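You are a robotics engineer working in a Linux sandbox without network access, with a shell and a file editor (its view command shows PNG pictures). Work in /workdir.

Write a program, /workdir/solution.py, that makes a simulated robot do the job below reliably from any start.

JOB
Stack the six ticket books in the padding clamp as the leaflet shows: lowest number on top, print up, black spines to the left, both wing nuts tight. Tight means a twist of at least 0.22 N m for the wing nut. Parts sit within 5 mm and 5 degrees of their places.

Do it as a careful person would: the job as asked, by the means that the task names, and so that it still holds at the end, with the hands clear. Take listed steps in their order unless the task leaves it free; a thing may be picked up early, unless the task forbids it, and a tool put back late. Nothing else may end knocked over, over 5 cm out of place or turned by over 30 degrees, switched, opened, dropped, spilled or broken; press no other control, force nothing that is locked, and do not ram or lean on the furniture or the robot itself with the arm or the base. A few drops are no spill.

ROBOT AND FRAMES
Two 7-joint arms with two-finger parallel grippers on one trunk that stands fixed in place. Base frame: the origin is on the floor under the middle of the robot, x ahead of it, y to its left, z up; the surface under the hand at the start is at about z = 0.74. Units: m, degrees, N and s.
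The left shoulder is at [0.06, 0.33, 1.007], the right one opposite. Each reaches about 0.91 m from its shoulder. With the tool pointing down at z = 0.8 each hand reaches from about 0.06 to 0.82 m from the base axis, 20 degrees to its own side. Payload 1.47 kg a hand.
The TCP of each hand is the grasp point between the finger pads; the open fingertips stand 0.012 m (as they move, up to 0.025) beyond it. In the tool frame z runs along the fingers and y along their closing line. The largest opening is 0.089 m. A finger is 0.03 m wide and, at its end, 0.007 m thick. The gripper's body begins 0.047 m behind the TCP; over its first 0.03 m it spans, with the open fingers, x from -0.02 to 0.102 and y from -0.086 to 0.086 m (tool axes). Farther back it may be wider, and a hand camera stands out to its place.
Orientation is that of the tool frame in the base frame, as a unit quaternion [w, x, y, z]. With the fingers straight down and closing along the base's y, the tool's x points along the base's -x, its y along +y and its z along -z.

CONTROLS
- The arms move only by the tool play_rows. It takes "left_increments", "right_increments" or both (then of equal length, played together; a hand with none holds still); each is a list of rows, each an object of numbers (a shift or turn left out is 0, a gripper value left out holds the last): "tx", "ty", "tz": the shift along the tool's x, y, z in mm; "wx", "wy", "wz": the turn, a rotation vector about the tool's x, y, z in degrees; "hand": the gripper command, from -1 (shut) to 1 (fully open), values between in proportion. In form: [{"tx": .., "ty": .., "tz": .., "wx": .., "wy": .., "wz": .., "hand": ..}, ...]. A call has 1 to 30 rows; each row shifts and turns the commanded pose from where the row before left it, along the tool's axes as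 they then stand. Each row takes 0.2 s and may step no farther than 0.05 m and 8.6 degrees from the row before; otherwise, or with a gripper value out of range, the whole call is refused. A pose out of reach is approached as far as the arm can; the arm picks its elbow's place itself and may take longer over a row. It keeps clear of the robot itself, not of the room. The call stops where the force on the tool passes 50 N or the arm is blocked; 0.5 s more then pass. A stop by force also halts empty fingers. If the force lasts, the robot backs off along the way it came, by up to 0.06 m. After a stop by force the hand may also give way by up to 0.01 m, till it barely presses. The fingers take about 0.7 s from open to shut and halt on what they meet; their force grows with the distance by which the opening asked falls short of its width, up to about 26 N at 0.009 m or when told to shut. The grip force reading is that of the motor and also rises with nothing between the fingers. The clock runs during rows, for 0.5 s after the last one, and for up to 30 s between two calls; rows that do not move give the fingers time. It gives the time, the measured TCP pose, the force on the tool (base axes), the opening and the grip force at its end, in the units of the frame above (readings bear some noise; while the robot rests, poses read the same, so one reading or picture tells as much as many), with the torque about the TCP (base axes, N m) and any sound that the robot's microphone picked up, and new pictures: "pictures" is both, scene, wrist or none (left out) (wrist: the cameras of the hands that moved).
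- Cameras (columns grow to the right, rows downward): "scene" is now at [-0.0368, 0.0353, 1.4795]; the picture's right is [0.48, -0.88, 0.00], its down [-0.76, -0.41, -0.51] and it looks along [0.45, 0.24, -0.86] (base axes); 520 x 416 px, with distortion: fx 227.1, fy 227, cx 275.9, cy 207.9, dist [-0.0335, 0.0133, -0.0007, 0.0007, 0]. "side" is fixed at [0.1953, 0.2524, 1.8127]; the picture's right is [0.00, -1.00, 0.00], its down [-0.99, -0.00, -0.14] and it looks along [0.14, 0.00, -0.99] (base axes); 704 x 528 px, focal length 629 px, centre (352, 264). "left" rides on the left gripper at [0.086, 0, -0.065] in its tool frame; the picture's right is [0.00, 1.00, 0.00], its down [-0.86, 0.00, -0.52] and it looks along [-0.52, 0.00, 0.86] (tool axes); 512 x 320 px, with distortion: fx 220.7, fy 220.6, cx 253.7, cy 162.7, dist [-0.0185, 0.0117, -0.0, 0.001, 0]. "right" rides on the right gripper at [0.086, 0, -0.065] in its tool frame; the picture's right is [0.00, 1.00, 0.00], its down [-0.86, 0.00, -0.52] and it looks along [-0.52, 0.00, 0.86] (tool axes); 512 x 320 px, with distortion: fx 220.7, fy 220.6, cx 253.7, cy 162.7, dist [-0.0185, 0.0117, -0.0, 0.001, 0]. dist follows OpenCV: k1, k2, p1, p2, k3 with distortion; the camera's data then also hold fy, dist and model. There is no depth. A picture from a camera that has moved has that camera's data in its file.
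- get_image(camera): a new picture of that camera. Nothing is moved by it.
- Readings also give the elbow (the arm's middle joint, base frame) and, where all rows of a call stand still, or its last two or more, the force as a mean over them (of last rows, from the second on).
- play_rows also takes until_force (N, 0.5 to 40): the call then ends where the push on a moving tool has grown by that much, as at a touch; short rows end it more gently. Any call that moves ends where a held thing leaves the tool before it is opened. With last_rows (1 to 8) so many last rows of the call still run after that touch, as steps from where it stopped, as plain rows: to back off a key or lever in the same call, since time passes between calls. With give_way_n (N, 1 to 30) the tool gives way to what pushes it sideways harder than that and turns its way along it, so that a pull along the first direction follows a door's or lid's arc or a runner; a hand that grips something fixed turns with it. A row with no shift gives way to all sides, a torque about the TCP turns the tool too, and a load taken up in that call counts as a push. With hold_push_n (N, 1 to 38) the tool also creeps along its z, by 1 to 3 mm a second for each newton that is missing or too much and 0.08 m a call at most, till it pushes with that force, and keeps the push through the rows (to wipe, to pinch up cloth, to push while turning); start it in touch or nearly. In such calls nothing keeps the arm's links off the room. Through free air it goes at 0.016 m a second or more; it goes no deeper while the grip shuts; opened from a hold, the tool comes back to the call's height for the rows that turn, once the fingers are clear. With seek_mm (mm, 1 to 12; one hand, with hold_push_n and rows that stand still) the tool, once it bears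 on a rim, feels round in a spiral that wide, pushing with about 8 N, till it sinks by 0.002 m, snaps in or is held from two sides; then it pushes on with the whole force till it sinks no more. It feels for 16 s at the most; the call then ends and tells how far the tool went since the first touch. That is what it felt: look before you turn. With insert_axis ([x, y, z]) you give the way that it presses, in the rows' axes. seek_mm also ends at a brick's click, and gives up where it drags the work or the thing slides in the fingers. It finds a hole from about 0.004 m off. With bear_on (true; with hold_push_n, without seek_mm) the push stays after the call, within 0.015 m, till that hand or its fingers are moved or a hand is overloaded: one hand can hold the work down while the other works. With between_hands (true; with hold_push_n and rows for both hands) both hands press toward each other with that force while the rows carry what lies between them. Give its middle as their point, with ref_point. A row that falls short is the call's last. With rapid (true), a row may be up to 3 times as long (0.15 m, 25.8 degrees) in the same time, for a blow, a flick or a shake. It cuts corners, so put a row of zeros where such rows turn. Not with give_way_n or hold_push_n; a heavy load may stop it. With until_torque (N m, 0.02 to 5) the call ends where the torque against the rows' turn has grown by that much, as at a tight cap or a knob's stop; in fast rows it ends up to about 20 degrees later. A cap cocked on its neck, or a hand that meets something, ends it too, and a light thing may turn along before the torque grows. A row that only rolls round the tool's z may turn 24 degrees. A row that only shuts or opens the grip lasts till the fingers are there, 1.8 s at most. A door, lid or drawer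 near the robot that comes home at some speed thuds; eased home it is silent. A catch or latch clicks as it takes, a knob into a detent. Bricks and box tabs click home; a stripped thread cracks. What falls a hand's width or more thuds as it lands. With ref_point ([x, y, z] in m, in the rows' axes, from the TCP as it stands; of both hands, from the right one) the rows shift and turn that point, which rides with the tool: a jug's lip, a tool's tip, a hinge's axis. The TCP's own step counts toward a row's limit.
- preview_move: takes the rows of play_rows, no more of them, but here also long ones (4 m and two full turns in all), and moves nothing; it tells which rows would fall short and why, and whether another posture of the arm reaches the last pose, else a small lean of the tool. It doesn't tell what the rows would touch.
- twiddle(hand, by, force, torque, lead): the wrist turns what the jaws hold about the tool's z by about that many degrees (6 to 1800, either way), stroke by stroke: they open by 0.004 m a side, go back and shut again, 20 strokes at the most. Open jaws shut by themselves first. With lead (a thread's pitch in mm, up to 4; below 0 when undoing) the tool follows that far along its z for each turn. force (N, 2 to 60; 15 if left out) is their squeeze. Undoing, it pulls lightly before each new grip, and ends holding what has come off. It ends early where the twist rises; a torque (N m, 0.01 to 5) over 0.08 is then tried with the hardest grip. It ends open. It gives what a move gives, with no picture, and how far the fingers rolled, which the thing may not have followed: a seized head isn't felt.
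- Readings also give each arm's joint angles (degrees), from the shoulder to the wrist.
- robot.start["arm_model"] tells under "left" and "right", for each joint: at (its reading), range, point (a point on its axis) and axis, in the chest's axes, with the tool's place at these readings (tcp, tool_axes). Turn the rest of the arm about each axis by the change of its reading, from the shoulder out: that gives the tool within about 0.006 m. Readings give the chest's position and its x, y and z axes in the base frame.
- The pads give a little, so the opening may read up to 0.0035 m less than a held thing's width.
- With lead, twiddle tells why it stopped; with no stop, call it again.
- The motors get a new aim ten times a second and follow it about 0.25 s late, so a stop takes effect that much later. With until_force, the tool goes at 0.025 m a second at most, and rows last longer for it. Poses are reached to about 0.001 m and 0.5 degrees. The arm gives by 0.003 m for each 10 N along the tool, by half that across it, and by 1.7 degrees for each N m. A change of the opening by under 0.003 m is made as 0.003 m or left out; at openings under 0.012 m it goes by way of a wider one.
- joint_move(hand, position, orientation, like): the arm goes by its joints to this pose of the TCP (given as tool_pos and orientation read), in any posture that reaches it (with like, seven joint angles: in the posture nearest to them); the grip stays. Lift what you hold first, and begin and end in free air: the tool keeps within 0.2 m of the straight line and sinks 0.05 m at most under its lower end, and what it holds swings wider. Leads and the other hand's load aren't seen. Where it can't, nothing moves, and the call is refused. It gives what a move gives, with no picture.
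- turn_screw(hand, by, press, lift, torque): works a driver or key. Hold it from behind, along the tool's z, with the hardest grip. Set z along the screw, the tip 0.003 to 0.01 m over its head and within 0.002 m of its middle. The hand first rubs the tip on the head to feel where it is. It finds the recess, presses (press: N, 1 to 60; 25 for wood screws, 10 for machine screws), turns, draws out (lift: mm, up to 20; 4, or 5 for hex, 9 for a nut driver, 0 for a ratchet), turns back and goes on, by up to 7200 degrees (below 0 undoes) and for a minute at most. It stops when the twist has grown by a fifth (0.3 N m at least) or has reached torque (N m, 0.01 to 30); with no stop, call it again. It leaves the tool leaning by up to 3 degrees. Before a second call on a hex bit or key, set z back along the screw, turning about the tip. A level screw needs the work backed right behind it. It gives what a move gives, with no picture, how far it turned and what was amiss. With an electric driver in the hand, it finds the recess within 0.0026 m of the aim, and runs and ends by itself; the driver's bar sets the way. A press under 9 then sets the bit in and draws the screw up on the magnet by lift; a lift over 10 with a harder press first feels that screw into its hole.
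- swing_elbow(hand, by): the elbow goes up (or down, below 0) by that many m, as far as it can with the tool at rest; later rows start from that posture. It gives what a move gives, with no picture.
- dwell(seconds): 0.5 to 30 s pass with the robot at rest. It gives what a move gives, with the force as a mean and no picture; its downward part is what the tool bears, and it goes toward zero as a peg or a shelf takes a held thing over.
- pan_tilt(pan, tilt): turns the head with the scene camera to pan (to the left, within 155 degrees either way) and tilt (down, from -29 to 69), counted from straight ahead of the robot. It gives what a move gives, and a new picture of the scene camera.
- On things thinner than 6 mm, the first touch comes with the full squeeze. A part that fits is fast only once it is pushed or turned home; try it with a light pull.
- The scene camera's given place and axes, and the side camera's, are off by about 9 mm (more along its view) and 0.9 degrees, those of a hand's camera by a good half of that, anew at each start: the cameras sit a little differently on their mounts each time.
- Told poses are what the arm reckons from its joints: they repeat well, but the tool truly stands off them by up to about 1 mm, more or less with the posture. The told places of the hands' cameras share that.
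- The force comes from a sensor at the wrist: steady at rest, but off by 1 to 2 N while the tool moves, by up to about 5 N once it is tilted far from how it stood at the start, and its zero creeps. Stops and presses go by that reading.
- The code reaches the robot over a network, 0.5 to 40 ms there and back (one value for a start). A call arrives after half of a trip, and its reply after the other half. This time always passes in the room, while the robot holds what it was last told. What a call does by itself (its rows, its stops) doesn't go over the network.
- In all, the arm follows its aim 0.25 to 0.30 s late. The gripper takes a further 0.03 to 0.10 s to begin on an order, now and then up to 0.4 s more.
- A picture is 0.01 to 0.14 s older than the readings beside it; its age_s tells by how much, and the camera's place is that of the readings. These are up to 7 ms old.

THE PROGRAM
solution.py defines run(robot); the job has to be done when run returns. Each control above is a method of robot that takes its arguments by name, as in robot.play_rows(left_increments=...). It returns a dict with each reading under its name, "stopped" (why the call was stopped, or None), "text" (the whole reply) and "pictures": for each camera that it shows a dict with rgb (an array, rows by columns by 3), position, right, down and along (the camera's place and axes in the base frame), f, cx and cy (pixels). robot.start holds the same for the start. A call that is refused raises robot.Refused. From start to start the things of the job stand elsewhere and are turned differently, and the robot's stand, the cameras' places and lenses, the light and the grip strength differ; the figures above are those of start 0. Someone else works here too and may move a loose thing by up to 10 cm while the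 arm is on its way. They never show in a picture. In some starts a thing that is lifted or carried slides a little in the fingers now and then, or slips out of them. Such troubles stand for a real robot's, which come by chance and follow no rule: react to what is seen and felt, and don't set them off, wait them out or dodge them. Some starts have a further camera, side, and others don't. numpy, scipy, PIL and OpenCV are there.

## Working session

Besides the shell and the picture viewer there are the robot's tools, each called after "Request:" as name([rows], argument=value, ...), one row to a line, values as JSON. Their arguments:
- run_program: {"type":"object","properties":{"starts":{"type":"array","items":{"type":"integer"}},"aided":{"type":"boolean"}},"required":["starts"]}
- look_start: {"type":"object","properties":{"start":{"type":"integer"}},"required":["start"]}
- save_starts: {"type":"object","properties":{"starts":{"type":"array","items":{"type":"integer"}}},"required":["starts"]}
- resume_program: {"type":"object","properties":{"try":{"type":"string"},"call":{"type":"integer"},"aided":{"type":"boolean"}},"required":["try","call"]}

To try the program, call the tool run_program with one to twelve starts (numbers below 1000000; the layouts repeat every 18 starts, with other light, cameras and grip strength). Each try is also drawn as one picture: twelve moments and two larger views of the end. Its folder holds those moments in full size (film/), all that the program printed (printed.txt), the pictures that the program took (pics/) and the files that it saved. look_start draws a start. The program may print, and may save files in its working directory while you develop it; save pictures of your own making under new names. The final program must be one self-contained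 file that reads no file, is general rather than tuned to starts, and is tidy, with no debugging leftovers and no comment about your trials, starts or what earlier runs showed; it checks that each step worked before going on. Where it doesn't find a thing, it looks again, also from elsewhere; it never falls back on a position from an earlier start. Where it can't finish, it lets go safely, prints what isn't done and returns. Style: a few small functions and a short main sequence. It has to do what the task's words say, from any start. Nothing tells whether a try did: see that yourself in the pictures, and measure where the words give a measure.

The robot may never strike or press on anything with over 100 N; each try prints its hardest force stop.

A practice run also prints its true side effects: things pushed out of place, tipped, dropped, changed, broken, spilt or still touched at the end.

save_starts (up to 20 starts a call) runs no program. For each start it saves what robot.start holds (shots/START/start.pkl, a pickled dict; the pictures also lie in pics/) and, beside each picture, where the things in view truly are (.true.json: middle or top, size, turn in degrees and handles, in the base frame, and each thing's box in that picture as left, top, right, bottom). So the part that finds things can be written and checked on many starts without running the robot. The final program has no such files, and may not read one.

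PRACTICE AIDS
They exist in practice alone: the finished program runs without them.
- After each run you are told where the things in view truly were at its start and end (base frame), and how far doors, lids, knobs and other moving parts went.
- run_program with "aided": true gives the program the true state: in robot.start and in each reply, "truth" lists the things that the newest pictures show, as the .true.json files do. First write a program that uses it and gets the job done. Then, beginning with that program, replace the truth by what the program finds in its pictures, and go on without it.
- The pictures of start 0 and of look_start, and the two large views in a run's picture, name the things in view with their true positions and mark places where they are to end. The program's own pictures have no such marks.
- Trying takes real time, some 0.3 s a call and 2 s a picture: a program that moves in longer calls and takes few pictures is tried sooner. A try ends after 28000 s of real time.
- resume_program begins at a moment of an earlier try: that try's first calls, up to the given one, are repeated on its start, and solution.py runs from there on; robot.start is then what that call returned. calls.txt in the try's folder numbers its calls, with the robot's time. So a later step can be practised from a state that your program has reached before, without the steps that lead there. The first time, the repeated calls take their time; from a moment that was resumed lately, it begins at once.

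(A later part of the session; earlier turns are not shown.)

```bash
cd /workdir && wc -l src/*.py && cat src/f_bench.py
```

```text
  291 src/a_core.py
  205 src/b_vision.py
   63 src/c_parts.py
  176 src/d_find.py
   57 src/e_plan.py
  433 src/f_bench.py
   99 src/zz_hooks.py
 1324 total


# ---------------------------------------------------------------- the work

CORE = (0.062, 0.15, 0.134)  # the guides and the stack between them
RODS = (0.04, 0.256, ROD_TOP + 0.012)  # the rods and what sits on them
OVERVIEWS = ((-0.06, 0, 0, 28, 0.48), (-0.05, 0.22, 0, 28, 0.42), (-0.05, -0.22, 0, 28, 0.42),
             (0.06, 0, 90, 28, 0.42), (0.06, 0, -90, 28, 0.42), (-0.16, 0, 0, 20, 0.5))
TIGHT, EMPTY = 0.36, 0.001  # the twist to reach, in N m, and the opening of fingers shut on nothing


class Bench:
    """The two arms and what is known of the things before them."""

    def __init__(self, robot):
        self.robot, self.arms, self.active = robot, [Arm(robot, side) for side in ("left", "right")], None
        self.clamp, self.mat, self.holder, self.items = None, None, None, []

    def use(self, arm):
        """Takes the other arm out of this one's way, unless it holds something out to it."""
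        if arm is not self.active and self.other(arm).held is None:
            self.other(arm).park()
        self.active = arm
        return arm

    def other(self, arm):
        return self.arms[arm is self.arms[0]]

    def look_from(self, arm, T):
        self.use(arm).travel(T, OPEN)
        return arm.look()

    def overviews(self, centre, first=0):
        """Views of the mat around centre, one after another."""
        for x, y, *how in np.roll(OVERVIEWS, -first, axis=0):
            target = apply(centre, [x, y, 0.012])
            yield self.look_from(self.arms[int(target[1] < 0)], vantage(target, *how))

    def obstacles(self, but=np.zeros(3)):
        """Boxes around the things on the mat, but for those around that point."""
        boxes = [(self.clamp, size) for size in (BASE.size, CORE, RODS)]
        boxes += [(self.holder, HOLDER.size)] if self.holder is not None else []
        boxes += [(item.T, item.kind.size) for item in self.items]
        return [box for box in boxes if outside(but, *box) > 0]

    def effort(self, arm, tool):
        """The arm's effort, and much more where its forearm comes near the rods."""
        return arm.effort(tool) + np.exp(min((0.07 - outside(arm.forearm(tool), self.clamp, RODS).min()) / 0.005, 12))

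    def hindrance(self, tool, opening, boxes):
        """The hand's crowding, and some more where it comes into the slope of the leaflet behind the mat."""
        slope = self.mat @ pose([0.175, 0, 0], turn(Y, 36)) @ pose(0.2 * X)
        return crowding(tool, opening, boxes) + min(0.8, crowding(tool, opening, [(slope, (0.4, 0.6, 0.4))]))

    def views_around(self, arms, target, aways, leans):
        """Views of target from these distances, from sides as different as there is room for."""
        def cost(arm, tool):
            alike = sum(np.exp(-norm(rotvec(view.tool[:3, :3].T @ tool[:3, :3])) / 60) for view in views)
            return self.effort(arm, tool) + self.hindrance(tool, OPEN, self.obstacles(target)) + 3 * alike + (arm is not self.active)

        views = []
        for away in aways:
            options = [(arm, vantage(target, yaw, lean, away)) for arm in arms for yaw in range(0, 360, 30) for lean in leans]
            views.append(self.look_from(*min(options, key=lambda option: cost(*option))))
        return views

    def measure_mount(self, arm):
        """Measures on the clamp how the arm's camera is mounted. False if the views don't agree."""
        views = self.views_around([arm], apply(self.clamp, 0.05 * UP), (0.3, 0.3, 0.42, 0.3), (0, 25, 50))
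        starts = [shifted(self.clamp, shift) for shift in 0.008 * np.array([0 * X, X, -X, Y, -Y])]
        mount, clamp, score = max((calibrate(views, start) for start in starts), key=lambda found: found[2])
        if score > 0.5:
            arm.mount, self.clamp = mount, clamp
        return score > 0.5

    def survey(self):
        """Finds the clamp and the mat, beginning where the head looks, and calibrates both hands' cameras."""
        head = self.robot.start["pictures"]["scene"]
        gaze = np.add(head["position"], np.multiply(head["along"], (TABLE - head["position"][2]) / head["along"][2]))
        for view in self.overviews(pose(gaze + 0.05 * X)):
            clamps, mats = find_slabs(view, BASE, MAT_TOP), find_slabs(view, MAT, TABLE, least=0.08)
            if clamps and mats:
                self.clamp, self.mat = clamps[0], mats[0]
                if all(self.measure_mount(arm) for arm in self.arms):
                    break
        else:
            raise Trouble("the clamp is not to be seen")
        starts = [shifted(self.mat, shift) for shift in box_points([-0.06, -0.06, 0], [0.06, 0.06, 0], 0.021)[::2]]
        self.mat = best_fit([next(self.overviews(self.mat))], MAT.edges, starts, FLAT, (10, 6, 3, 2, 2))[0]

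    def sight_clamp(self, view):
        """Measures the clamp's pose anew."""
        view = view.without([block(self.clamp @ pose(PLATE * UP), np.subtract(CORE, PLATE * UP))])
        clamp, score = fit([view], CLAMP_EDGES, self.clamp, FLAT, (5, 3, 2, 2))
        if score < 0.4:
            clamp, score = best_fit([view], CLAMP_EDGES, [clamp] + outlines(view, BASE, MAT_TOP), FLAT)
        if score > 0.4:
            self.clamp = clamp
        return score > 0.4

    def near_mat(self, margin):
        """The region of the grid up to that far beyond the mat's edges."""
        return outside(GRID, *column(self.mat, MAT.size)) < margin

    def spot_guides(self, view):
        """The guides that stand in their holder, else one that has fallen."""
        holders = find_slabs(view, HOLDER, MAT_TOP, self.near_mat(-0.003), 0.1) + [self.holder] * (self.holder is not None)
        if not holders:
            return []
        views = self.views_around(self.arms, apply(holders[0], 0.07 * UP), (0.3, 0.28), (14, 28))
        holder, score = best_fit(views, HOLDER.edges, holders, FLAT)
        guides = [Item(GUIDE, T, views) for T, match in (find_standing(views, holder @ hole) for hole in HOLES) if match > 0.45]
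        if guides or score > 0.5:
            self.holder = holder
        return guides if guides or self.holder is None else self.spot_fallen(view.without([block(self.clamp, CORE)]))

    def spot_fallen(self, view):
        """The best match for a guide among the streaks of steel on the mat."""
        best, items = 0.5, []
        for rough in rectangles(view.at(view.steel(), GRID + 0.77 * UP) * self.near_mat(0.05), (0.021, 0.12), 3):
            views = self.views_around(self.arms, apply(rough, 0.77 * UP), (0.28, 0.24, 0.22), (0, 20))
            T, score = find_lying(views, shifted(rough, 0.77 * UP))
            if score > best and middle(GUIDE, T)[2] > MAT_TOP:
                best, items = score, [Item(GUIDE, T, views)]
            if best > 0.6:
                break
        return items

    def spot_slabs(self, view, kind, level, number):
        """The flat parts of a kind on the mat, else on the stack. Books are read from near, the likeliest by colour first."""
        on_stack = outside(GRID + (MAT_TOP + 0.05) * UP, self.clamp, np.add(CORE, 0.06)) < 0
        stacked = [Item(kind, T, [view]) for T in find_slabs(view, kind, level, on_stack)]
        items = [item for item in self.items if item.kind is kind]
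        if kind is not BOOK:
            return items or stacked
        for item in sorted(items + stacked, key=lambda item: -view.at(view.painted([NUMBERS[number]]), face(kind, item.T)).mean()):
            views = [view] + self.views_around(self.arms, apply(item.T, [0, 0.02, 0.016]), [0.2], [15])
            T = best_fit(views, kind.edges, propped(kind, item.T), LOOSE)[0]
            if read_number(views[1], T) == number:
                return [Item(kind, settled(T, kind), views)]
        return []

    def spot_small(self, view, kind):
        """The best match, seen from near, among what seem to be collars or nuts."""
        view = view.without(block(*box, 0.004) for box in self.obstacles())
        weight = 0.5 * self.near_mat(0.02) + 0.5 * self.near_mat(0.12)
        spots = {other.name: [GRID[cell] + MAT_TOP * UP for cell in peaks_of(signs(view, other) * weight, 0.12)]
                 for other in (COLLAR, NUT)}
        self.items += [Item(NUT, pose(spot), []) for spot in spots[NUT.name][:2]]
        best, items = 0.47, []
        for spot in spots[kind.name][:5]:
            views = self.views_around(self.arms, spot + 0.004 * UP, (0.26, 0.19, 0.16), [0])
            T, score = find_attitude(views, kind, spot + 0.002 * UP)
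            if score > best:
                best, items = score, [Item(kind, settled(T, kind), views)]
            if best > (0.62 if kind is COLLAR else 0.5):
                break
        return items

    def find(self, kind, level, number, first):
        """The loose parts of a kind, and the overview in which they showed."""
        for view in self.overviews(self.mat, first):
            self.sight_clamp(view)
            self.mat = fit([view], MAT.edges, self.mat, FLAT)[0]
            around = view.without([block(self.clamp, CORE)])
            self.items = [Item(other, T, [view]) for other in (BOARD, BOOK, BAR) if kind not in (COLLAR, NUT)
                          for T in find_slabs(around, other, MAT_TOP, self.near_mat(0.15))]
            items = (self.spot_guides(view) if kind is GUIDE else self.spot_small(view, kind) if kind in (COLLAR, NUT)
                     else self.spot_slabs(view, kind, level, number))
            if items:
                return items, view
        raise Trouble("it is not to be seen")

    def options(self, item, places):
        """Every plan for bringing the item to one of the places."""
        kind, boxes = item.kind, self.obstacles(middle(item.kind, item.T))
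        for pinch, tool, hold in grasps(kind, item.T, self.mat):
            held = inv(tool) @ item.T
            cost = self.hindrance(tool, pinch.opening, boxes) + 10 * np.exp(min(-hold / 0.0007, 12))
            cost += 2 * abs(tool[2, 1]) * lies(item)
            for arm in (arm for arm in self.arms if arm.held is None):
                taking = cost + self.effort(arm, tool) + 0.05 * (arm is not self.active)
                if kind is not GUIDE or lies(item):
                    yield Plan(taking + 1.3 + landing(kind, pinch, held)[0], arm, item, pinch, held, None)
                for goal in (place @ pose(R=turn(UP, yaw)) for place in places for yaw in kind.turns if pinch.final):
                    yield Plan(taking + self.effort(arm, self.clamp @ goal @ inv(held)), arm, item, pinch, held, goal)

    def choose(self, items, places, whim):
        """The best plan that the arm can follow; whim lets chance have a say."""
        plans = [plan for item in items for plan in self.options(item, places) if plan.cost < 300]
        for plan in sorted(plans, key=lambda plan: plan.cost + whim * RANDOM.random())[:40]:
            ends = [plan.item.T] + ([] if plan.goal is None else [self.clamp @ plan.goal])
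            if all(self.use(plan.arm).can_reach(T @ inv(plan.held)) for T in ends):
                return plan
        raise Trouble("the hand can't get at it")

    def take(self, plan):
        """Looks once more from just above, and takes the part."""
        arm, (kind, T, views), pinch = plan.arm, plan.item, plan.pinch
        self.use(arm).travel(T @ inv(plan.held) @ pose(-0.06 * UP), pinch.opening)
        view = arm.look()
        seen, score = fit_level(view, kind, settled(fit([*views, view], kind.edges, T, LOOSE)[0], kind))
        if score < 0.4 or norm(middle(kind, seen) - middle(kind, T)) > 0.012:
            raise Trouble("it is not where it was")
        tool = clear_of_mat(seen @ inv(plan.held), pinch, self.mat)
        arm.move(tool @ pose(-0.03 * UP))
        if arm.feel(tool, 4) > 0.005:
            raise Trouble("something is in the fingers' way")
        held = inv(arm.pose) @ seen
        arm.grip(0)
        if arm.opening < EMPTY or abs(arm.opening + 0.0015 - pinch.width) > 0.004:
            raise Trouble("the fingers missed it")
        arm.held, arm.source = held, seen

    def let_go(self):
        """Puts back what a hand still holds, opens it and raises it."""
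        arm = self.active
        if arm.held is not None:
            arm.grip(0)
        if arm.held is not None and arm.opening > EMPTY:
            tool = arm.source @ inv(arm.held)
            arm.move(arm.aloft(arm.aim), arm.aloft(tool), shifted(tool, 0.03 * UP))
            if arm.feel(tool) > 0.008:
                arm.seek(4)
        arm.release(min(max(arm.opening + 0.01, 0.04), OPEN))
        arm.move(arm.aloft(shifted(arm.aim, 0.05 * UP)))
        if self.other(arm).held is not None:
            self.use(self.other(arm))
            self.let_go()

    def set_aside(self, plan, view):
        """Sets the held part down, as level as can be, on a bare spot of the mat with room for the fingers."""
        def cost(T):
            tool, room = T @ inv(held), apply(pose([*T[:2, 3], MAT_TOP], turn(UP, heading(T[:3, 0]))), patch)
            bare = np.maximum(view.at(mat, room[None]), outside(room, old, kind.size) < 0.004).mean()
            return (self.effort(arm, tool) + self.hindrance(tool, pinch.opening, boxes) + 5 * abs(distance(T, self.clamp) - 0.2)
                    + 20 * (1 - bare) + np.exp(-clearance(room, columns) / 0.005))

        arm, (kind, old, _), pinch, held = plan.arm, plan.item, plan.pinch, plan.arm.held
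        boxes, lean = self.obstacles(middle(kind, old)), landing(kind, pinch, held)[1]
        mat, columns = view.painted(["mat"]), [column(*box) for box in boxes]
        patch = block(pose(), [*np.maximum(np.add(kind.size[:2], [0.05, 0.02]), 0.09), 0], gap=0.012)[::2]
        turned = [pose(R=down(yaw, lean) @ held[:3, :3]) for yaw in (90, -90, 0)]
        spots = apply(self.mat, box_points([-0.12, -0.35, MAT.size[2]], [0.12, 0.35, MAT.size[2]], 0.025)[::2])
        lowest = (np.r_[apply(held, kind.edges[:, 0]), finger(pinch.width)] - held[:3, 3]) @ down(0, lean)[2]
        tool = min((shifted(T, spot - lowest.min() * UP) for T in turned for spot in spots), key=cost) @ inv(held)
        arm.travel(shifted(tool, 0.03 * UP))
        if arm.feel(shifted(tool, -0.001 * UP), 2.5) > 0.012:
            raise Trouble("something is in the way on the mat")
        arm.release(pinch.opening)
        arm.move(arm.aim @ pose(-0.04 * UP))

    def stand_up(self, giver):
        """Holds a fallen guide upright for the other hand, which takes it by its top and puts it back in the holder."""
        stands = [pose([0.45, -0.05 * giver.outward, 1.01], down(-giver.outward * yaw, 90) @ turn(UP, 180 * (giver.held[0, 2] < 0)))
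                  for yaw in range(15, 106, 15)]
        giver.travel(min(stands, key=giver.effort))
        views, expected = [giver.look()], giver.pose @ giver.held
        views += self.views_around([self.other(giver)], middle(GUIDE, expected), [0.3], (14, 28))
        T, _ = find_standing(views, [expected @ pose(R=turn(UP, roll)) for roll in range(-45, 46, 15)])
        plan = self.choose([Item(GUIDE, T, views)], inv(self.clamp) @ self.holder @ np.concatenate(HOLES), 0)
        self.take(plan)
        plan.arm.source = self.clamp @ plan.goal
        giver.release(giver.opening + 0.012)
        giver.move(giver.aim @ pose(-0.08 * UP))
        giver.park()
        self.put(plan)

    def insert(self, plan, goal):
        """Looks how the part sits in the hand and lowers it to goal; where it catches at the top, feels round."""
        arm, kind = plan.arm, plan.item.kind
        depth = PEG if kind is GUIDE else MAT_TOP + (CORE[2] if kind in (BOARD, BOOK) else ROD_TOP) - goal[2, 3]
        for _ in range(6):
            arm.travel(arm.aloft(goal @ inv(arm.held)))
            held, score = find_in_hand(arm.look(), kind, arm.held)
            arm.held = held if score > 0.3 else arm.held
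            slid = depth > 0.04 and norm((arm.held - plan.held)[:2, 3]) > 0.0025
            if slid or arm.opening < plan.pinch.width / 2 or angle(arm.held[:3, 2], plan.held[:3, 2]) > (25 if kind is GUIDE else 8):
                raise Trouble("it has slid in the fingers")
            tool = shifted(goal, -0.002 * UP) @ inv(arm.held)
            arm.move(shifted(tool, (depth + 0.008) * UP))
            if arm.feel(tool, 2, 0.001) > (0.005 if kind is GUIDE else max(0.005, depth - 0.002)):
                arm.seek(4)
            left = arm.pose[2, 3] - tool[2, 3]
            if left < (0.009 if depth > 0.018 else 0.005):
                if kind is GUIDE:
                    arm.move(shifted(tool, left * UP))
                return
        raise Trouble("it doesn't go in")

    def push_home(self, arm, level):
        """Pushes the top layer back against the guides with the outside of a finger."""
        x, y, _ = apply(inv(self.clamp), arm.aim[:3, 3])
        height = level + 0.003 + fingertip(0.06)
        before, behind = (shifted(arm.aim, self.clamp[:3, :3] @ [end - x, 0, height - arm.aim[2, 3]]) for end in (-0.085, -0.072))
        arm.move(shifted(arm.aim, 0.025 * UP), shifted(before, 0.022 * UP), before, step=0.02)
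        arm.feel(behind, 6)
        arm.move(before)

    def put(self, plan):
        """Puts the held part in its place. Low in the clamp, the camera only clears the guides with a layer set forward."""
        arm, goal, layer = plan.arm, self.clamp @ plan.goal, plan.item.kind in (BOARD, BOOK)
        low = layer and goal[2, 3] < 0.81
        try:
            self.insert(plan, shifted(goal, -(0.01 if low else 0.001 * layer) * self.clamp[:3, 0]))
        except Trouble:
            if layer or arm.opening > EMPTY:  # a part that has left the fingers may yet be in its place
                raise
        arm.release(plan.pinch.opening)
        if low:
            self.push_home(arm, goal[2, 3])

    def check(self, plan):
        """Looks whether the part sits in its place. On its rod, a collar or a nut may be turned any way."""
        arm, kind, goal = plan.arm, plan.item.kind, self.clamp @ plan.goal
        for side in (yaw_and_lean(arm.aim)[0], 0):
            view = self.look_from(arm, arm.aloft(vantage(middle(kind, goal), side, 0, 0.2)))
            T, score = fit([view], kind.edges, goal, FLAT)
            sits = score > 0.45 and distance(T, goal) < 0.004 and angle(T[:3, 0], goal[:3, 0]) < 4
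            if kind in (COLLAR, NUT):
                starts = [goal @ pose(0.003 * way, turn(UP, yaw)) for way in (0 * X, X, -X, Y, -Y) for yaw in range(0, 180, 20)]
                sits = best_fit([view], kind.edges, starts, FLAT, (5, 3, 2, 2))[1] > 0.55
            if sits:
                return
        raise Trouble("it doesn't sit in its place")

    def bring(self, kind, places, number, failures):
        """Brings a part to one of the places and gives that place, or None if it only laid it out for a better grip."""
        items, view = self.find(kind, MAT_TOP + places[0][2, 3], number, failures // 2)
        plan = self.choose(items, places, 0.3 * failures)
        if plan.goal is None:
            self.take(plan)
            if kind is GUIDE:
                self.stand_up(plan.arm)
            else:
                self.set_aside(plan, view)
            return None
        yaw = yaw_and_lean(self.clamp @ plan.goal @ inv(plan.held))[0]
        if not self.sight_clamp(self.look_from(plan.arm, vantage(apply(self.clamp, 0.07 * UP), yaw, 0, 0.29))):
            raise Trouble("the clamp is not where it was")
        self.take(plan)
        self.put(plan)
        self.check(plan)
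        return plan.goal

    def install(self, kind, places, number=None):
        """Fills each of the places, given in the clamp's frame, with a part of this kind; after trouble it starts afresh."""
        failures = 0
        for _ in range(16 * len(places)):
            try:
                filled = self.bring(kind, places, number, failures)
                if filled is not None:
                    places, failures = [place for place in places if distance(place, filled) > 0.01], 0
            except (Trouble, self.robot.Refused) as trouble:
                print(f"Trouble with the {kind.name}: {trouble}.")
                failures += 1
                self.let_go()
            if not places or failures > 7:
                break
        if places:
            raise Trouble(f"the {kind.name} could not be put in its place")

    def sight_nut(self, arm, seat):
        """The pose of the nut on the rod above this seat, seen from two sides. The clamp may have shifted."""
        for side in (-20, 0, 20):
            self.sight_clamp(self.look_from(arm, vantage(apply(self.clamp, 0.07 * UP), side - 40, 0, 0.29)))
            views = [self.look_from(arm, vantage(apply(self.clamp @ seat, 0.01 * UP), side + yaw, 0, 0.18)) for yaw in (-40, 60)]
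            starts = [self.clamp @ seat @ pose(rise * UP, turn(UP, yaw)) for rise in (0, 0.005) for yaw in range(0, 180, 20)]
            nut, score = best_fit(views, NUT.edges, starts, (0.0015, 0.0015, 0.003, 0.01, 0.01, 0.2), (5, 3, 2, 2))
            if score > 0.5:
                return nut
        raise Trouble("a wing nut is not on its rod")

    def wind(self, arm, nut, strokes):
        """Turns a nut down by that many half turns at most, with the fingers astride its wings. True once it is tight."""
        centre = nut[:3, 3] + (0.0135 + fingertip(0.012)) * UP
        end = arm.bearing(pose(centre, down(0))) - 100
        start = end + 170 + wrap(heading(nut[:3, 0]) - end - 170, 180)
        arm.travel(pose(centre + 0.015 * UP, down(start)), 0.05)
        for stroke in range(strokes):
            if stroke:
                start = end + 180
                arm.roll(arm.yaw - start)
            arm.move(pose(centre - stroke * PITCH / 2 * UP, down(start)))
            zero = arm.get("torque")[2]
            arm.grip(0.012)
            stopped = not arm.roll(start - end + 16, 7, until_torque=0.12)
            for _ in range(30 * stopped):
                if arm.get("torque")[2] - zero < TIGHT:
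                    arm.roll(1)
            twist = arm.get("torque")[2] - zero
            arm.grip(0.05)
            if stopped:
                break
        return twist >= TIGHT

    def tighten(self, seats):
        """Runs the nuts down by turns, to keep the bar level, till the one, the other and the one again hold the twist."""
        arm = min(self.arms, key=lambda arm: max(arm.effort(self.clamp @ seat @ pose(R=down(0))) for seat in seats))
        tight = []
        for seat in seats * 16:
            nut = self.sight_nut(arm, seat)
            rise = nut[2, 3] - (self.clamp @ seat)[2, 3]
            tight.append(self.wind(arm, nut, int(np.clip(rise / (PITCH / 2), 1, 6))) and rise < 0.004)
            if tight[-3:] == [True] * 3:
                return
        raise Trouble("the wing nuts don't get tight")


def steps():
    """The leaflet's steps: each kind of part with its places in the clamp's frame."""
    yield GUIDE, [pose([*SOCKET * [1, side], PLATE - PEG], turn(UP, yaw)) for side, yaw in ((1, 0), (-1, -90))]
    level = PLATE
    for kind, number in [(BOARD, None), *((BOOK, number) for number in sorted(NUMBERS, reverse=True)), (BOARD, None), (BAR, None)]:
        yield kind, [pose(level * UP)], number
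        level += kind.size[2]
    yield COLLAR, [pose([0, y, level]) for y in (ROD_Y, -ROD_Y)]
    yield NUT, [pose([0, y, ROD_TOP - 0.005]) for y in (ROD_Y, -ROD_Y)]


def run(robot):
    bench, left = Bench(robot), list(steps())
    try:
        bench.survey()
        while left:
            bench.install(*left[0])
            left.pop(0)
        bench.tighten([pose([0, y, SEAT]) for y in (ROD_Y, -ROD_Y)])
        print("The books are stacked in the clamp and both wing nuts are tight.")
    except Exception as trouble:
        print(f"Stopped: {trouble}. Not done: {', '.join([step[0].name for step in left] + ['tightening the nuts'])}.")
        bench.let_go()
    bench.active.park()
```

```bash
cd /workdir && cat tmp/t74.py && cat tmp/ed.py && cat tmp/t50.py
```

```text
from dev import *
from dev import _p
from multiprocessing import Pool
def job(name):
    r=Run(name); c=r.S[0]['bench']['clamp']; out=name+' old '+_p(inv(c)@r.S[0]['bench']['mat'])+' end '+_p(inv(c)@r.S[-1]['bench']['mat'])
    n=[n for n,d in r.D.items() if 'overviews/find' in d['tag']][0]; v=r[n]; t=time.time()
    starts=[c@pose(s) for s in box_points([-0.09,-0.12,-0.012],[0.09,0.12,-0.012],0.021)[::2]]
    F=sorted((fit([v],MAT.edges,T,FLAT,(10,6,3,2,2)) for T in starts),key=lambda f:-f[1]); T,s=F[0]
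    s2=[f[1] for f in F if distance(f[0],T)>0.006][0]
    return out+f' new {_p(inv(c)@T)} {s:.2f} next {s2:.2f} {time.time()-t:.1f}s'
with Pool(2) as p:
    for o in p.imap(job,[d.split('/')[-1] for d in sorted(glob.glob('runs/037_*')+glob.glob('runs/035_start[56][2567]')+glob.glob('runs/035_start7[012]')+glob.glob('runs/033_start5[6-9]')+glob.glob('runs/033_start6[0134]'))]): print(o)
def sub(f,a,b):
    f='/workdir/src/'+f; s=open(f).read(); assert s.count(a)==1,(f,a,s.count(a)); open(f,'w').write(s.replace(a,b))
def cut(f,a,b,new):
    f='/workdir/src/'+f; s=open(f).read(); assert s.count(a)==1,(f,a,s.count(a)); i=s.index(a); j=s.index(b,i+len(a)) if b else len(s); open(f,'w').write(s[:i]+new+s[j:])
from dev import *
from dev import _p
def bench(r,si):
    B=Bench.__new__(Bench); B.__dict__.update(r.S[si]['bench']); B.arms=[]; B.items=[]
    for d in r.S[si]['arms']:
        a=Arm.__new__(Arm); a.__dict__.update(d); B.arms.append(a)
    B.active=B.arms[0]; return B
if __name__=='__main__':
    r=Run('032_start46'); B=bench(r,10); print(_p(B.mat))
    for n in (83,87,91,96,104,125): print(n,_p(fit([r[n]],MAT.edges,B.mat,FLAT)[0]),fit([r[n]],MAT.edges,B.mat,FLAT)[1])
    views=[r[n] for n in (84,85,86)]
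    print('close',_p(fit(views,MAT.edges,B.mat,FLAT)[0]))
    B.mat=fit([r[83]],MAT.edges,B.mat,FLAT)[0]
    T,s=find_attitude(views,COLLAR,np.array([.595,.59,.754])); print(_p(T),s,middle(COLLAR,T))
    for p in sorted(B.options(Item(COLLAR,T,views),[]),key=lambda p:p.cost)[:6]:
        tool=T@inv(p.held); print(f'{p.cost:.1f}',p.arm.side,_p(tool),B.effort(p.arm,tool),B.hindrance(tool,p.pinch.opening,B.obstacles(middle(COLLAR,T))))
```

```bash
cd /workdir && cat src/a_core.py src/b_vision.py
```

```text
"""Stacks six ticket books in the padding clamp and tightens its wing nuts.

Poses are 4 x 4 matrices in the robot's base frame, in m. A part's own frame has its origin in the middle
of its underside, x across it and y along it (a book's spine is at +y).
"""
import copy
from collections import namedtuple
from contextlib import suppress

import cv2
import numpy as np
from numpy.linalg import inv, norm
from PIL import Image, ImageDraw, ImageFont
from scipy.spatial.transform import Rotation


class Trouble(Exception):
    """A step didn't work."""


# ---------------------------------------------------------------- geometry

X, Y, UP = np.eye(3)


def turn(axis, degrees):
    return Rotation.from_rotvec(np.multiply(axis, degrees), degrees=True).as_matrix()


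def rotvec(R):
    return Rotation.from_matrix(R).as_rotvec(degrees=True)


def wrap(degrees, period=360):
    return (degrees + period / 2) % period - period / 2


def heading(v):
    return np.degrees(np.arctan2(v[1], v[0]))


def unit(v):
    return v / (norm(v, axis=-1, keepdims=True) + 1e-12)


def angle(a, b):
    return np.degrees(np.arccos(np.clip(a @ b, -1, 1)))


def swing(a, b, share=1.0):
    """That share of the shortest rotation that takes the unit vector a to b."""
    return turn(unit(np.cross(a, b)), share * angle(a, b))


def pose(p=(0, 0, 0), R=np.eye(3)):
    T = np.eye(4)
    T[:3, :3], T[:3, 3] = R, p
    return T


def shifted(T, v):
    return pose(T[:3, 3] + v, T[:3, :3])


def nudged(T, change):
    """T after a shift and a turn (in radians) along its own axes."""
    return T @ pose(change[:3], cv2.Rodrigues(change[3:])[0])


def apply(T, points):
    return np.asarray(points) @ T[:3, :3].T + T[:3, 3]


def distance(A, B):
    return norm(A[:3, 3] - B[:3, 3])


def down(yaw, lean=0):
    """Tool axes: fingers down, the camera's side towards yaw, the fingers leaning that way by lean."""
    return turn(UP, yaw) @ np.diag([1.0, -1.0, -1.0]) @ turn(Y, lean)


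def yaw_and_lean(T):
    lean = swing(-UP, T[:3, 2])
    return heading(lean.T @ T[:3, 0]), rotvec(lean)


def box_points(low, high, gap):
    axes = [np.linspace(a, b, int((b - a) / gap) + 2) for a, b in zip(low, high)]
    return np.stack(np.meshgrid(*axes), -1).reshape(-1, 3)


def block(T, size, margin=0.0, gap=1.0):
    """Points that fill a box standing on T."""
    return apply(T, box_points(np.multiply(size, [-0.5, -0.5, 0]) - margin, np.multiply(size, [0.5, 0.5, 1]) + margin, gap))


def outside(points, T, size):
    """How far each point is from a box standing on T; below zero inside it."""
    return (np.abs(apply(inv(T), points) - size[2] / 2 * UP) - np.divide(size, 2)).max(-1)


def column(T, size):
    """The box made endless up and down."""
    return T @ pose(-UP), np.add(size, 2 * UP)


def clearance(points, boxes):
    return min(outside(points, T, size).min() for T, size in boxes)


# ---------------------------------------------------------------- the arms

OPEN, REACH, WRIST, TRAVEL_HEIGHT, ELBOW_HEIGHT = 0.089, 0.7, 160, 0.985, 1.16
CAMERA = pose([0.086, 0, -0.065], turn(UP, 90) @ turn(X, -31.15))


def fingertip(opening):
    """How far the fingertips stand beyond the TCP; the fingers swing on links."""
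    return np.sqrt(0.055 ** 2 - (opening / 2 - 0.009) ** 2) - 0.0308


def finger(opening):
    """Points that fill the finger on the tool's +y side."""
    tip, face = fingertip(opening), opening / 2
    return np.r_[box_points([-0.015, face, tip - 0.006], [0.015, face + 0.008, tip], 0.008),
                 box_points([-0.015, face, tip - 0.04], [0.015, face + 0.015, tip - 0.007], 0.012)]


def hand(opening):
    """Points that fill the fingers, their links, the gripper's body, the camera and the wrist."""
    side = np.r_[finger(opening), box_points([-0.015, 0, -0.09], [0.015, opening / 2 + 0.04, -0.035], 0.02)]
    return np.r_[side, side * [1, -1, 1], box_points([0.075, -0.013, -0.095], [0.11, 0.013, -0.058], 0.015),
                 box_points([-0.058, -0.045, -0.3], [0.045, 0.045, -0.078], 0.035)]


def vantage(target, yaw, lean, away):
    """The tool pose from which the camera sees target a little above the picture's middle."""
    camera = pose(R=down(yaw, lean)) @ CAMERA
    return pose(target - apply(camera, [0, -0.1 * away, away]), down(yaw, lean))


class Arm:
    """One arm. It keeps track of the commanded pose, since rows count from there."""

    def __init__(self, robot, side):
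        self.robot, self.side, self.reading = robot, side, robot.start
        self.shoulder = np.add(robot.start["chest position"], robot.start["arm_model"][side]["point"][0])
        self.outward = np.sign(self.shoulder[1])
        self.mount, self.rest = CAMERA, pose(self.shoulder + [0.22, 0.19 * self.outward, 0.04], down(0))
        self.held, self.source = None, None  # a held part's pose in the tool's frame, and where it was taken from
        self.reset_aim()

    def reset_aim(self):
        """Aims at the measured pose; the last joint tells on which full turn the tool's yaw is."""
        self.aim = self.pose
        about = self.bearing(self.aim) + self.outward * self.get("joint angles")[6]
        self.yaw = about + wrap(yaw_and_lean(self.aim)[0] - about)

    def get(self, name):
        return self.reading[f"{self.side}_{name}"]

    @property
    def pose(self):
        return pose(self.get("tool_pos"), Rotation.from_quat(self.get("orientation"), scalar_first=True).as_matrix())

    @property
    def opening(self):
        return self.get("width")

    def stretch(self, T):
        """The way from the shoulder to the wrist, with the tool at T."""
        return apply(T, -0.25 * UP) - self.shoulder

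    def forearm(self, T):
        """Points along the middle of the forearm, with the tool at T and the elbow rather low."""
        way = self.stretch(T)
        return self.shoulder + np.linspace(way, way * [0.4, 0.4, 0] + 0.1 * UP, 8)

    def bearing(self, T):
        return heading(self.stretch(T))

    def twist(self, T):
        return wrap(yaw_and_lean(T)[0] - self.bearing(T))

    def effort(self, T):
        """Near zero for an easy pose; it grows steeply towards the limits of the reach and of the wrist."""
        way = self.stretch(T)
        far, near, twist = norm(way) / REACH, 0.18 / norm(way[:2]), self.twist(T) / WRIST
        return (far ** 16 + far ** 80) / 2 + near ** 6 + twist ** 16

    def aloft(self, T):
        """T raised till the hand and its load clear everything, and drawn in to where the arm reaches."""
        hang = 0 if self.held is None else max(0, norm(self.held[:3, 3]) - 0.045)
        T = shifted(T, max(0, TRAVEL_HEIGHT + hang - T[2, 3]) * UP)
        way = self.stretch(T)
        excess = max(0, norm(way[:2]) - np.sqrt(max(REACH ** 2 - way[2] ** 2, 0.1)))
        return shifted(T, -excess * unit(way * [1, 1, 0]))

    def rows_to(self, T, step, pace=8.4):
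        start, yaw0, lean0 = self.aim[:3, 3], self.yaw, yaw_and_lean(self.aim)[1]
        yaw, lean = self.bearing(T) + self.twist(T), yaw_and_lean(T)[1]
        count = int(max(distance(T, self.aim) / step, (abs(yaw - yaw0) + norm(lean - lean0)) / pace)) + 1
        rows = []
        for s in np.arange(1, count + 1) / count:
            self.yaw = yaw0 + s * (yaw - yaw0)
            after = pose(start + s * (T[:3, 3] - start), turn(lean0 + s * (lean - lean0), 1) @ down(self.yaw))
            change = inv(self.aim) @ after
            values = np.r_[change[:3, 3] * 1000, rotvec(change[:3, :3])]
            rows.append(dict(zip(("tx", "ty", "tz", "wx", "wy", "wz"), values.tolist())))
            self.aim = after
        return rows

    def can_reach(self, T):
        twin = copy.copy(self)
        rows = [row for via in (self.aloft(self.aim), self.aloft(T), T) for row in twin.rows_to(via, 0.2, 30)]
        return not any("fall short" in key for key in self.robot.preview_move(**{f"{self.side}_increments": rows}))

    def play(self, rows, batch=30, **options):
        """Plays the rows; False if they were stopped or the hand didn't get there. Aloft, it keeps the elbow up."""
        for first in range(0, len(rows), batch):
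            self.reading = self.robot.play_rows(**{f"{self.side}_increments": rows[first:first + batch]}, **options)
            if self.reading["stopped"]:
                break
            if self.get("elbow")[2] < ELBOW_HEIGHT and self.pose[2, 3] > TRAVEL_HEIGHT - 0.01:
                self.reading = self.robot.swing_elbow(hand=self.side, by=0.2)
        error = inv(self.aim) @ self.pose
        shift, twist = error[:3, 3], np.radians(rotvec(error[:3, :3]))
        arrived = not self.reading["stopped"] and norm(shift) < 0.004 and norm(twist) < 0.05
        self.aim = nudged(self.aim, 0.5 * np.r_[shift, twist]) if arrived else self.pose
        self.yaw += wrap(yaw_and_lean(self.aim)[0] - self.yaw)
        return arrived

    def move(self, *poses, step=0.045, opening=None, **options):
        """Goes through the poses; False if it didn't get to the last."""
        rows = [row for T in poses for row in self.rows_to(T, step)]
        if opening is not None:
            rows[0]["hand"] = 2 * opening / OPEN - 1
        return self.play(rows + [{}], **options)

    def feel(self, T, force=3, step=0.002):
        """Goes slowly to T or till the hand meets something. Gives the way that is left."""
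        way = unit(T[:3, 3] - self.aim[:3, 3])
        self.move(T, step=max(step, distance(T, self.aim) / 28), until_force=force)
        return (T[:3, 3] - self.pose[:3, 3]) @ way

    def seek(self, reach):
        """Presses the held part down lightly and feels round till it sinks in."""
        self.play([{}] * 3, hold_push_n=4, seek_mm=reach, insert_axis=(-self.aim[2, :3]).tolist())

    def unwind(self):
        """Goes by its joints to a plain posture, high over its resting place."""
        self.move(shifted(self.aloft(self.aim), 0.07 * UP))
        with suppress(self.robot.Refused):
            self.reading = self.robot.joint_move(hand=self.side, position=(self.rest[:3, 3] + 0.05 * UP).tolist(),
                                                 orientation=[0, 1, 0, 0], like=[0, -45, 0, 140, 0, 80, 0])
            self.reset_aim()

    def cross(self, T, opening=None):
        """Goes up, across and down to T. An empty arm that has run a joint to its end unwinds and tries again."""
        for _ in range(2):
            arrived = self.move(self.aloft(self.aim), self.aloft(T), T, opening=opening, batch=10)
            if arrived or self.reading["stopped"] or self.held is not None or np.abs(self.get("joint angles")[::2]).max() < 170:
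                return
            self.unwind()

    def travel(self, T, opening=None):
        self.cross(T, opening)
        if self.reading["stopped"]:
            raise Trouble(f"the {self.side} arm was stopped: {self.reading['stopped']}")

    def park(self):
        self.cross(self.rest)

    def roll(self, degrees, pace=23, **options):
        """Turns the tool clockwise about its own axis; False if that was stopped."""
        count, halfway = int(abs(degrees) / pace) + 1, self.yaw - degrees / 2
        self.aim = self.aim @ pose(R=turn(UP, degrees))
        done = self.play([{"wz": degrees / count}] * count + [{}], **options)
        self.yaw = halfway + wrap(self.yaw - halfway)
        return done

    def grip(self, opening):
        self.play([{"hand": 2 * opening / OPEN - 1}])

    def release(self, opening):
        self.grip(opening)
        self.held = None

    def look(self):
        return View(self.robot.get_image(camera=self.side)["pictures"][self.side], self)


# ---------------------------------------------------------------- pictures

CELL = 0.003
GRID = np.stack(np.meshgrid(np.arange(0.1, 0.9, CELL), np.arange(-0.7, 0.9, CELL), [0.0], indexing="ij"), -1)[:, :, 0]


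def sample(image, pixels, method=cv2.INTER_CUBIC):
    return cv2.remap(image, pixels.astype(np.float32), None, method)


def blur(image, sigma):
    return cv2.GaussianBlur(image, (0, 0), sigma)


def relative_colours(image):
    """Two colour ratios and the brightness, as logarithms, less the mat's: that takes out the light and the cast."""
    red, green, blue = np.moveaxis(np.log(image + 10), -1, 0)
    colours, mat = np.stack([red - green, green - blue, 0.3 * green], -1), np.array([0.03, 0.13, 1.49])
    for radius in (0.14, 0.1, 0.06):
        near = norm(colours - mat, axis=-1) < radius
        mat = np.median(colours[near], axis=0) if near.any() else mat
    return (colours - mat).astype(np.float32)


def colour_gap(colours, glare, shade):
    """How far the colours are from the line between glare and shade."""
    offset, line = colours - glare, shade - glare
    return norm(offset - np.clip(offset @ line / (line @ line), 0, 1)[..., None] * line, axis=-1)


class View:
    """A hand camera's picture, placed by the tool's pose and the camera's measured mount."""

    def __init__(self, picture, arm):
        self.image = blur(picture["rgb"].astype(np.float32), 0.7)
        self.focal, self.centre = np.array([picture["f"], picture["fy"]]), np.array([picture["cx"], picture["cy"]])
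        self.distortion = picture["dist"]
        axes = np.c_[picture["right"], picture["down"], picture["along"]] @ CAMERA[:3, :3].T
        self.tool = pose(arm.get("tool_pos"), Rotation.from_matrix(axes).as_matrix())
        self.camera = self.tool @ arm.mount
        self.colours = relative_colours(self.image)
        self.gaps = {name: colour_gap(self.colours, *np.float32(tint)) for name, tint in TINTS.items()}
        self.least_gap = np.minimum(np.min(list(self.gaps.values()), axis=0), 0.12)
        self.free = np.pad(np.ones(np.subtract(self.image.shape[:2], 8), np.uint8), 4)
        self.free = self.without(apply(self.tool, (finger(arm.opening) + link) * [1, side, 1])
                                 for side in (1, -1) for link in ([0, 0, 0], [0, 0.012, -0.025])).free

    def pixels(self, local):
        """Where points, given in the camera's frame, show in the picture."""
        k1, k2, p1, p2, _ = self.distortion
        xy = local[..., :2] / np.maximum(local[..., 2:], 1e-3)
        r2 = np.minimum((xy ** 2).sum(-1, keepdims=True), 4)
        gain = 1 + k1 * r2 + k2 * r2 ** 2 + 2 * (xy @ [p2, p1])[..., None]
        return (xy * gain + r2 * [p2, p1]) * self.focal + self.centre

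    def project(self, points):
        return self.pixels(apply(inv(self.camera), points))

    def without(self, bodies):
        """This view, less the parts that the bodies cover; each is given by its corners."""
        view = copy.copy(self)
        view.free = self.free.copy()
        for points in bodies:
            cv2.fillConvexPoly(view.free, cv2.convexHull(self.project(points).clip(-3000, 3000).astype(np.int32)), 0)
        return view

    def at(self, image, points):
        """The values of an image the size of this picture at rows of points; zero where they are hidden."""
        return sample(image * self.free, self.project(points), cv2.INTER_LINEAR)

    def painted(self, colours):
        """The image of where, of all known colours, one of these is the nearest."""
        return (np.min([self.gaps[colour] for colour in colours], axis=0) <= self.least_gap).astype(np.float32)

    def brass(self):
        """The image of where there is brass."""
        warmth, yellowness = self.colours[..., 0], self.colours[..., 1]
        return ((yellowness - warmth > 0.15) & (warmth > 0.03) & (yellowness > 0.25)).astype(np.float32)

    def steel(self):
        """The image of where there is bare steel."""
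        gap = colour_gap(self.colours, *np.float32([(-0.01, -0.1, 0.15), (0.055, 0.025, 0.01)]))
        return (gap < np.minimum(self.gaps["mat"], 0.045)).astype(np.float32)

    def contrast(self):
        """The image of the edges' strength, from 0 to 1; long straight edges count for little."""
        slope = norm(np.dstack([cv2.Sobel(self.image, -1, 1, 0), cv2.Sobel(self.image, -1, 0, 1)]), axis=-1)
        moments = cv2.cornerEigenValsAndVecs(np.ascontiguousarray(self.image[..., 1]), 17, 3)
        return np.clip(slope / 48 - 0.17, 0, 1) * np.minimum(5 * moments[..., 1] / (moments[..., 0] + 1e-6), 1)

    def find_edges(self, edges, local, reach):
        """The edges that show with the model at local, where the picture has them, their normals and weights."""
        points = apply(local, edges[:, 0])
        facing = np.einsum("nkj,nj->nk", edges[:, 2:] @ local[:3, :3].T, points) < 0
        pixels = self.pixels(points)
        shown = facing.all(1) & (sample(self.free, pixels[None], cv2.INTER_NEAREST)[0] > 0)
        if not shown.any():
            return np.zeros((0, 3)), np.zeros((0, 2)), np.zeros((0, 2)), np.zeros(0)
        edges, pixels = edges[shown], pixels[shown]
        normals = unit(self.pixels(apply(local, edges[:, 0] + 1e-4 * edges[:, 1])) - pixels)[:, ::-1] * [1, -1]
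        steps = np.arange(-reach - 1, reach + 1.1, 0.5)
        profile = sample(self.image, pixels[:, None] + steps[:, None] * normals[:, None])
        slope = norm(profile[:, 2:] - profile[:, :-2], axis=2)
        before, middle, after, steps = slope[:, :-2], slope[:, 1:-1], slope[:, 2:], steps[2:-2]
        peaks = middle * (middle > before) * (middle >= after)
        best = np.arange(len(peaks)), np.argmax(np.sqrt(peaks) * np.exp(-(steps / reach) ** 2), 1)
        offset = steps[best[1]] + 0.25 * ((before - after) / np.minimum(before + after - 2 * middle, -1e-6))[best]
        return edges[:, 0], pixels + offset[:, None] * normals, normals, np.minimum(peaks[best] / 10, 1) ** 2


def align(views, edges, locate, spread, reaches):
    """Fits the values that locate turns into the model's pose in each camera. Gives them and the share that fits."""
    def misses(values):
        return np.concatenate([((view.pixels(apply(local, points)) - pixels) * normals).sum(1)
                               for view, local, (points, pixels, normals, _) in zip(views, locate(values), found)])

    values = np.zeros(len(spread))
    for reach in reaches:
        found = [view.find_edges(edges, local, reach) for view, local in zip(views, locate(values))]
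        weights, miss = np.concatenate([f[3] for f in found]), misses(values)
        slopes = np.stack([misses(values + 1e-3 * change) - miss for change in np.diag(spread)], 1) * 1e3
        step = np.zeros(len(spread))
        for _ in range(4):
            weighted = slopes.T * weights / (1 + ((miss + slopes @ step) / (reach / 4)) ** 2)
            step = -np.linalg.solve(weighted @ slopes + np.eye(len(spread)), weighted @ miss + values / spread)
        values = values + step * spread
    return values, (weights * np.exp(-misses(values) ** 2)).sum() / max(len(weights), 30)


def fit(views, edges, T, spread, reaches=(8, 5, 3, 2, 2)):
    """The pose near T at which the edges match the views, and the share of them that do."""
    cameras = [inv(view.camera) for view in views]
    values, score = align(views, edges, lambda v: [c @ nudged(T, v) for c in cameras], np.array(spread), reaches)
    return nudged(T, values), score


def best_fit(views, edges, starts, spread, reaches=(8, 5, 3, 2, 2)):
    return max((fit(views, edges, T, spread, reaches) for T in starts), key=lambda found: found[1])


def peaks_of(plan, least):
    """Where on the grid the plan peaks at that value or more, the highest first."""
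    peaks = np.argwhere((plan == cv2.dilate(plan, np.ones((15, 15)))) & (plan >= least))
    return sorted(map(tuple, peaks), key=lambda cell: -plan[cell])


def rectangles(plan, size, count):
    """Poses on the grid of rectangles that the plan fills, with little of it around; the best first."""
    steps = CELL * np.arange(-int(size[1] / 2 / CELL) - 8, int(size[1] / 2 / CELL) + 9)
    offsets = np.stack(np.meshgrid(steps, steps, [0.0], indexing="ij"), -1)[:, :, 0]
    yaws, scores = range(-90, 90, 5), []
    for yaw in yaws:
        beyond = (np.abs(offsets @ turn(UP, yaw))[..., :2] - np.divide(size[:2], 2)).max(-1)
        inner, border = beyond < 0, (beyond > 0.003) & (beyond < 0.012)
        scores.append(cv2.filter2D(plan, -1, inner / inner.sum() - border / border.sum(), borderType=cv2.BORDER_CONSTANT))
    best = np.argmax(scores, axis=0)
    return [pose(GRID[cell], turn(UP, yaws[best[cell]])) for cell in peaks_of(blur(np.max(scores, axis=0), 1), 0.2)[:count]]


# ---------------------------------------------------------------- the parts

def rectangle(x, y):
    return np.array([[x, y], [-x, y], [-x, -y], [x, -y]]) / 2


def circle(diameter):
    angles = np.radians(np.arange(0, 360, 15))
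    return np.c_[np.cos(angles), np.sin(angles)] * diameter / 2 * 1.008


def edge(a, b, faces, gap):
    """Samples of the edge from a to b: place, direction and two normals that must face the camera."""
    count = max(1, round(norm(b - a) / gap))
    return [[a + (b - a) * (k + 0.5) / count, unit(b - a), *faces] for k in range(count)]


def sides(polygon, z):
    corners = np.c_[polygon, np.full(len(polygon), z)]
    return zip(corners, np.roll(corners, -1, axis=0))


def mark(polygon, z, facing=UP, gap=0.003):
    """The edges of a hole or a print in a flat face."""
    return np.array([s for a, b in sides(polygon, z) for s in edge(a, b, (facing, facing), gap)])


def prism(polygon, low, high, gap=0.003):
    """The edges of an upright prism over an anticlockwise polygon."""
    samples = [*mark(polygon, high, UP, gap), *mark(polygon, low, -UP, gap)]
    normals = [unit(np.cross(b - a, UP)) for a, b in sides(polygon, low)]
    for (a, b), normal, before in zip(sides(polygon, low), normals, np.roll(normals, 1, axis=0)):
        rise = (high - low) * UP
        samples += edge(a, b, (UP, normal), gap) + edge(a + rise, b + rise, (-UP, normal), gap)
        samples += edge(a, a + rise, (normal, -before), gap) + edge(a, a + rise, (-normal, before), gap)
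    return np.array(samples)


def ring(diameter, bore, height):
    return np.r_[prism(circle(diameter), 0, height), mark(circle(bore), height), mark(circle(bore), 0, -UP)]


def placed(T, edges):
    return np.concatenate([apply(T, edges[:, :1]), edges[:, 1:] @ T[:3, :3].T], axis=1)
```

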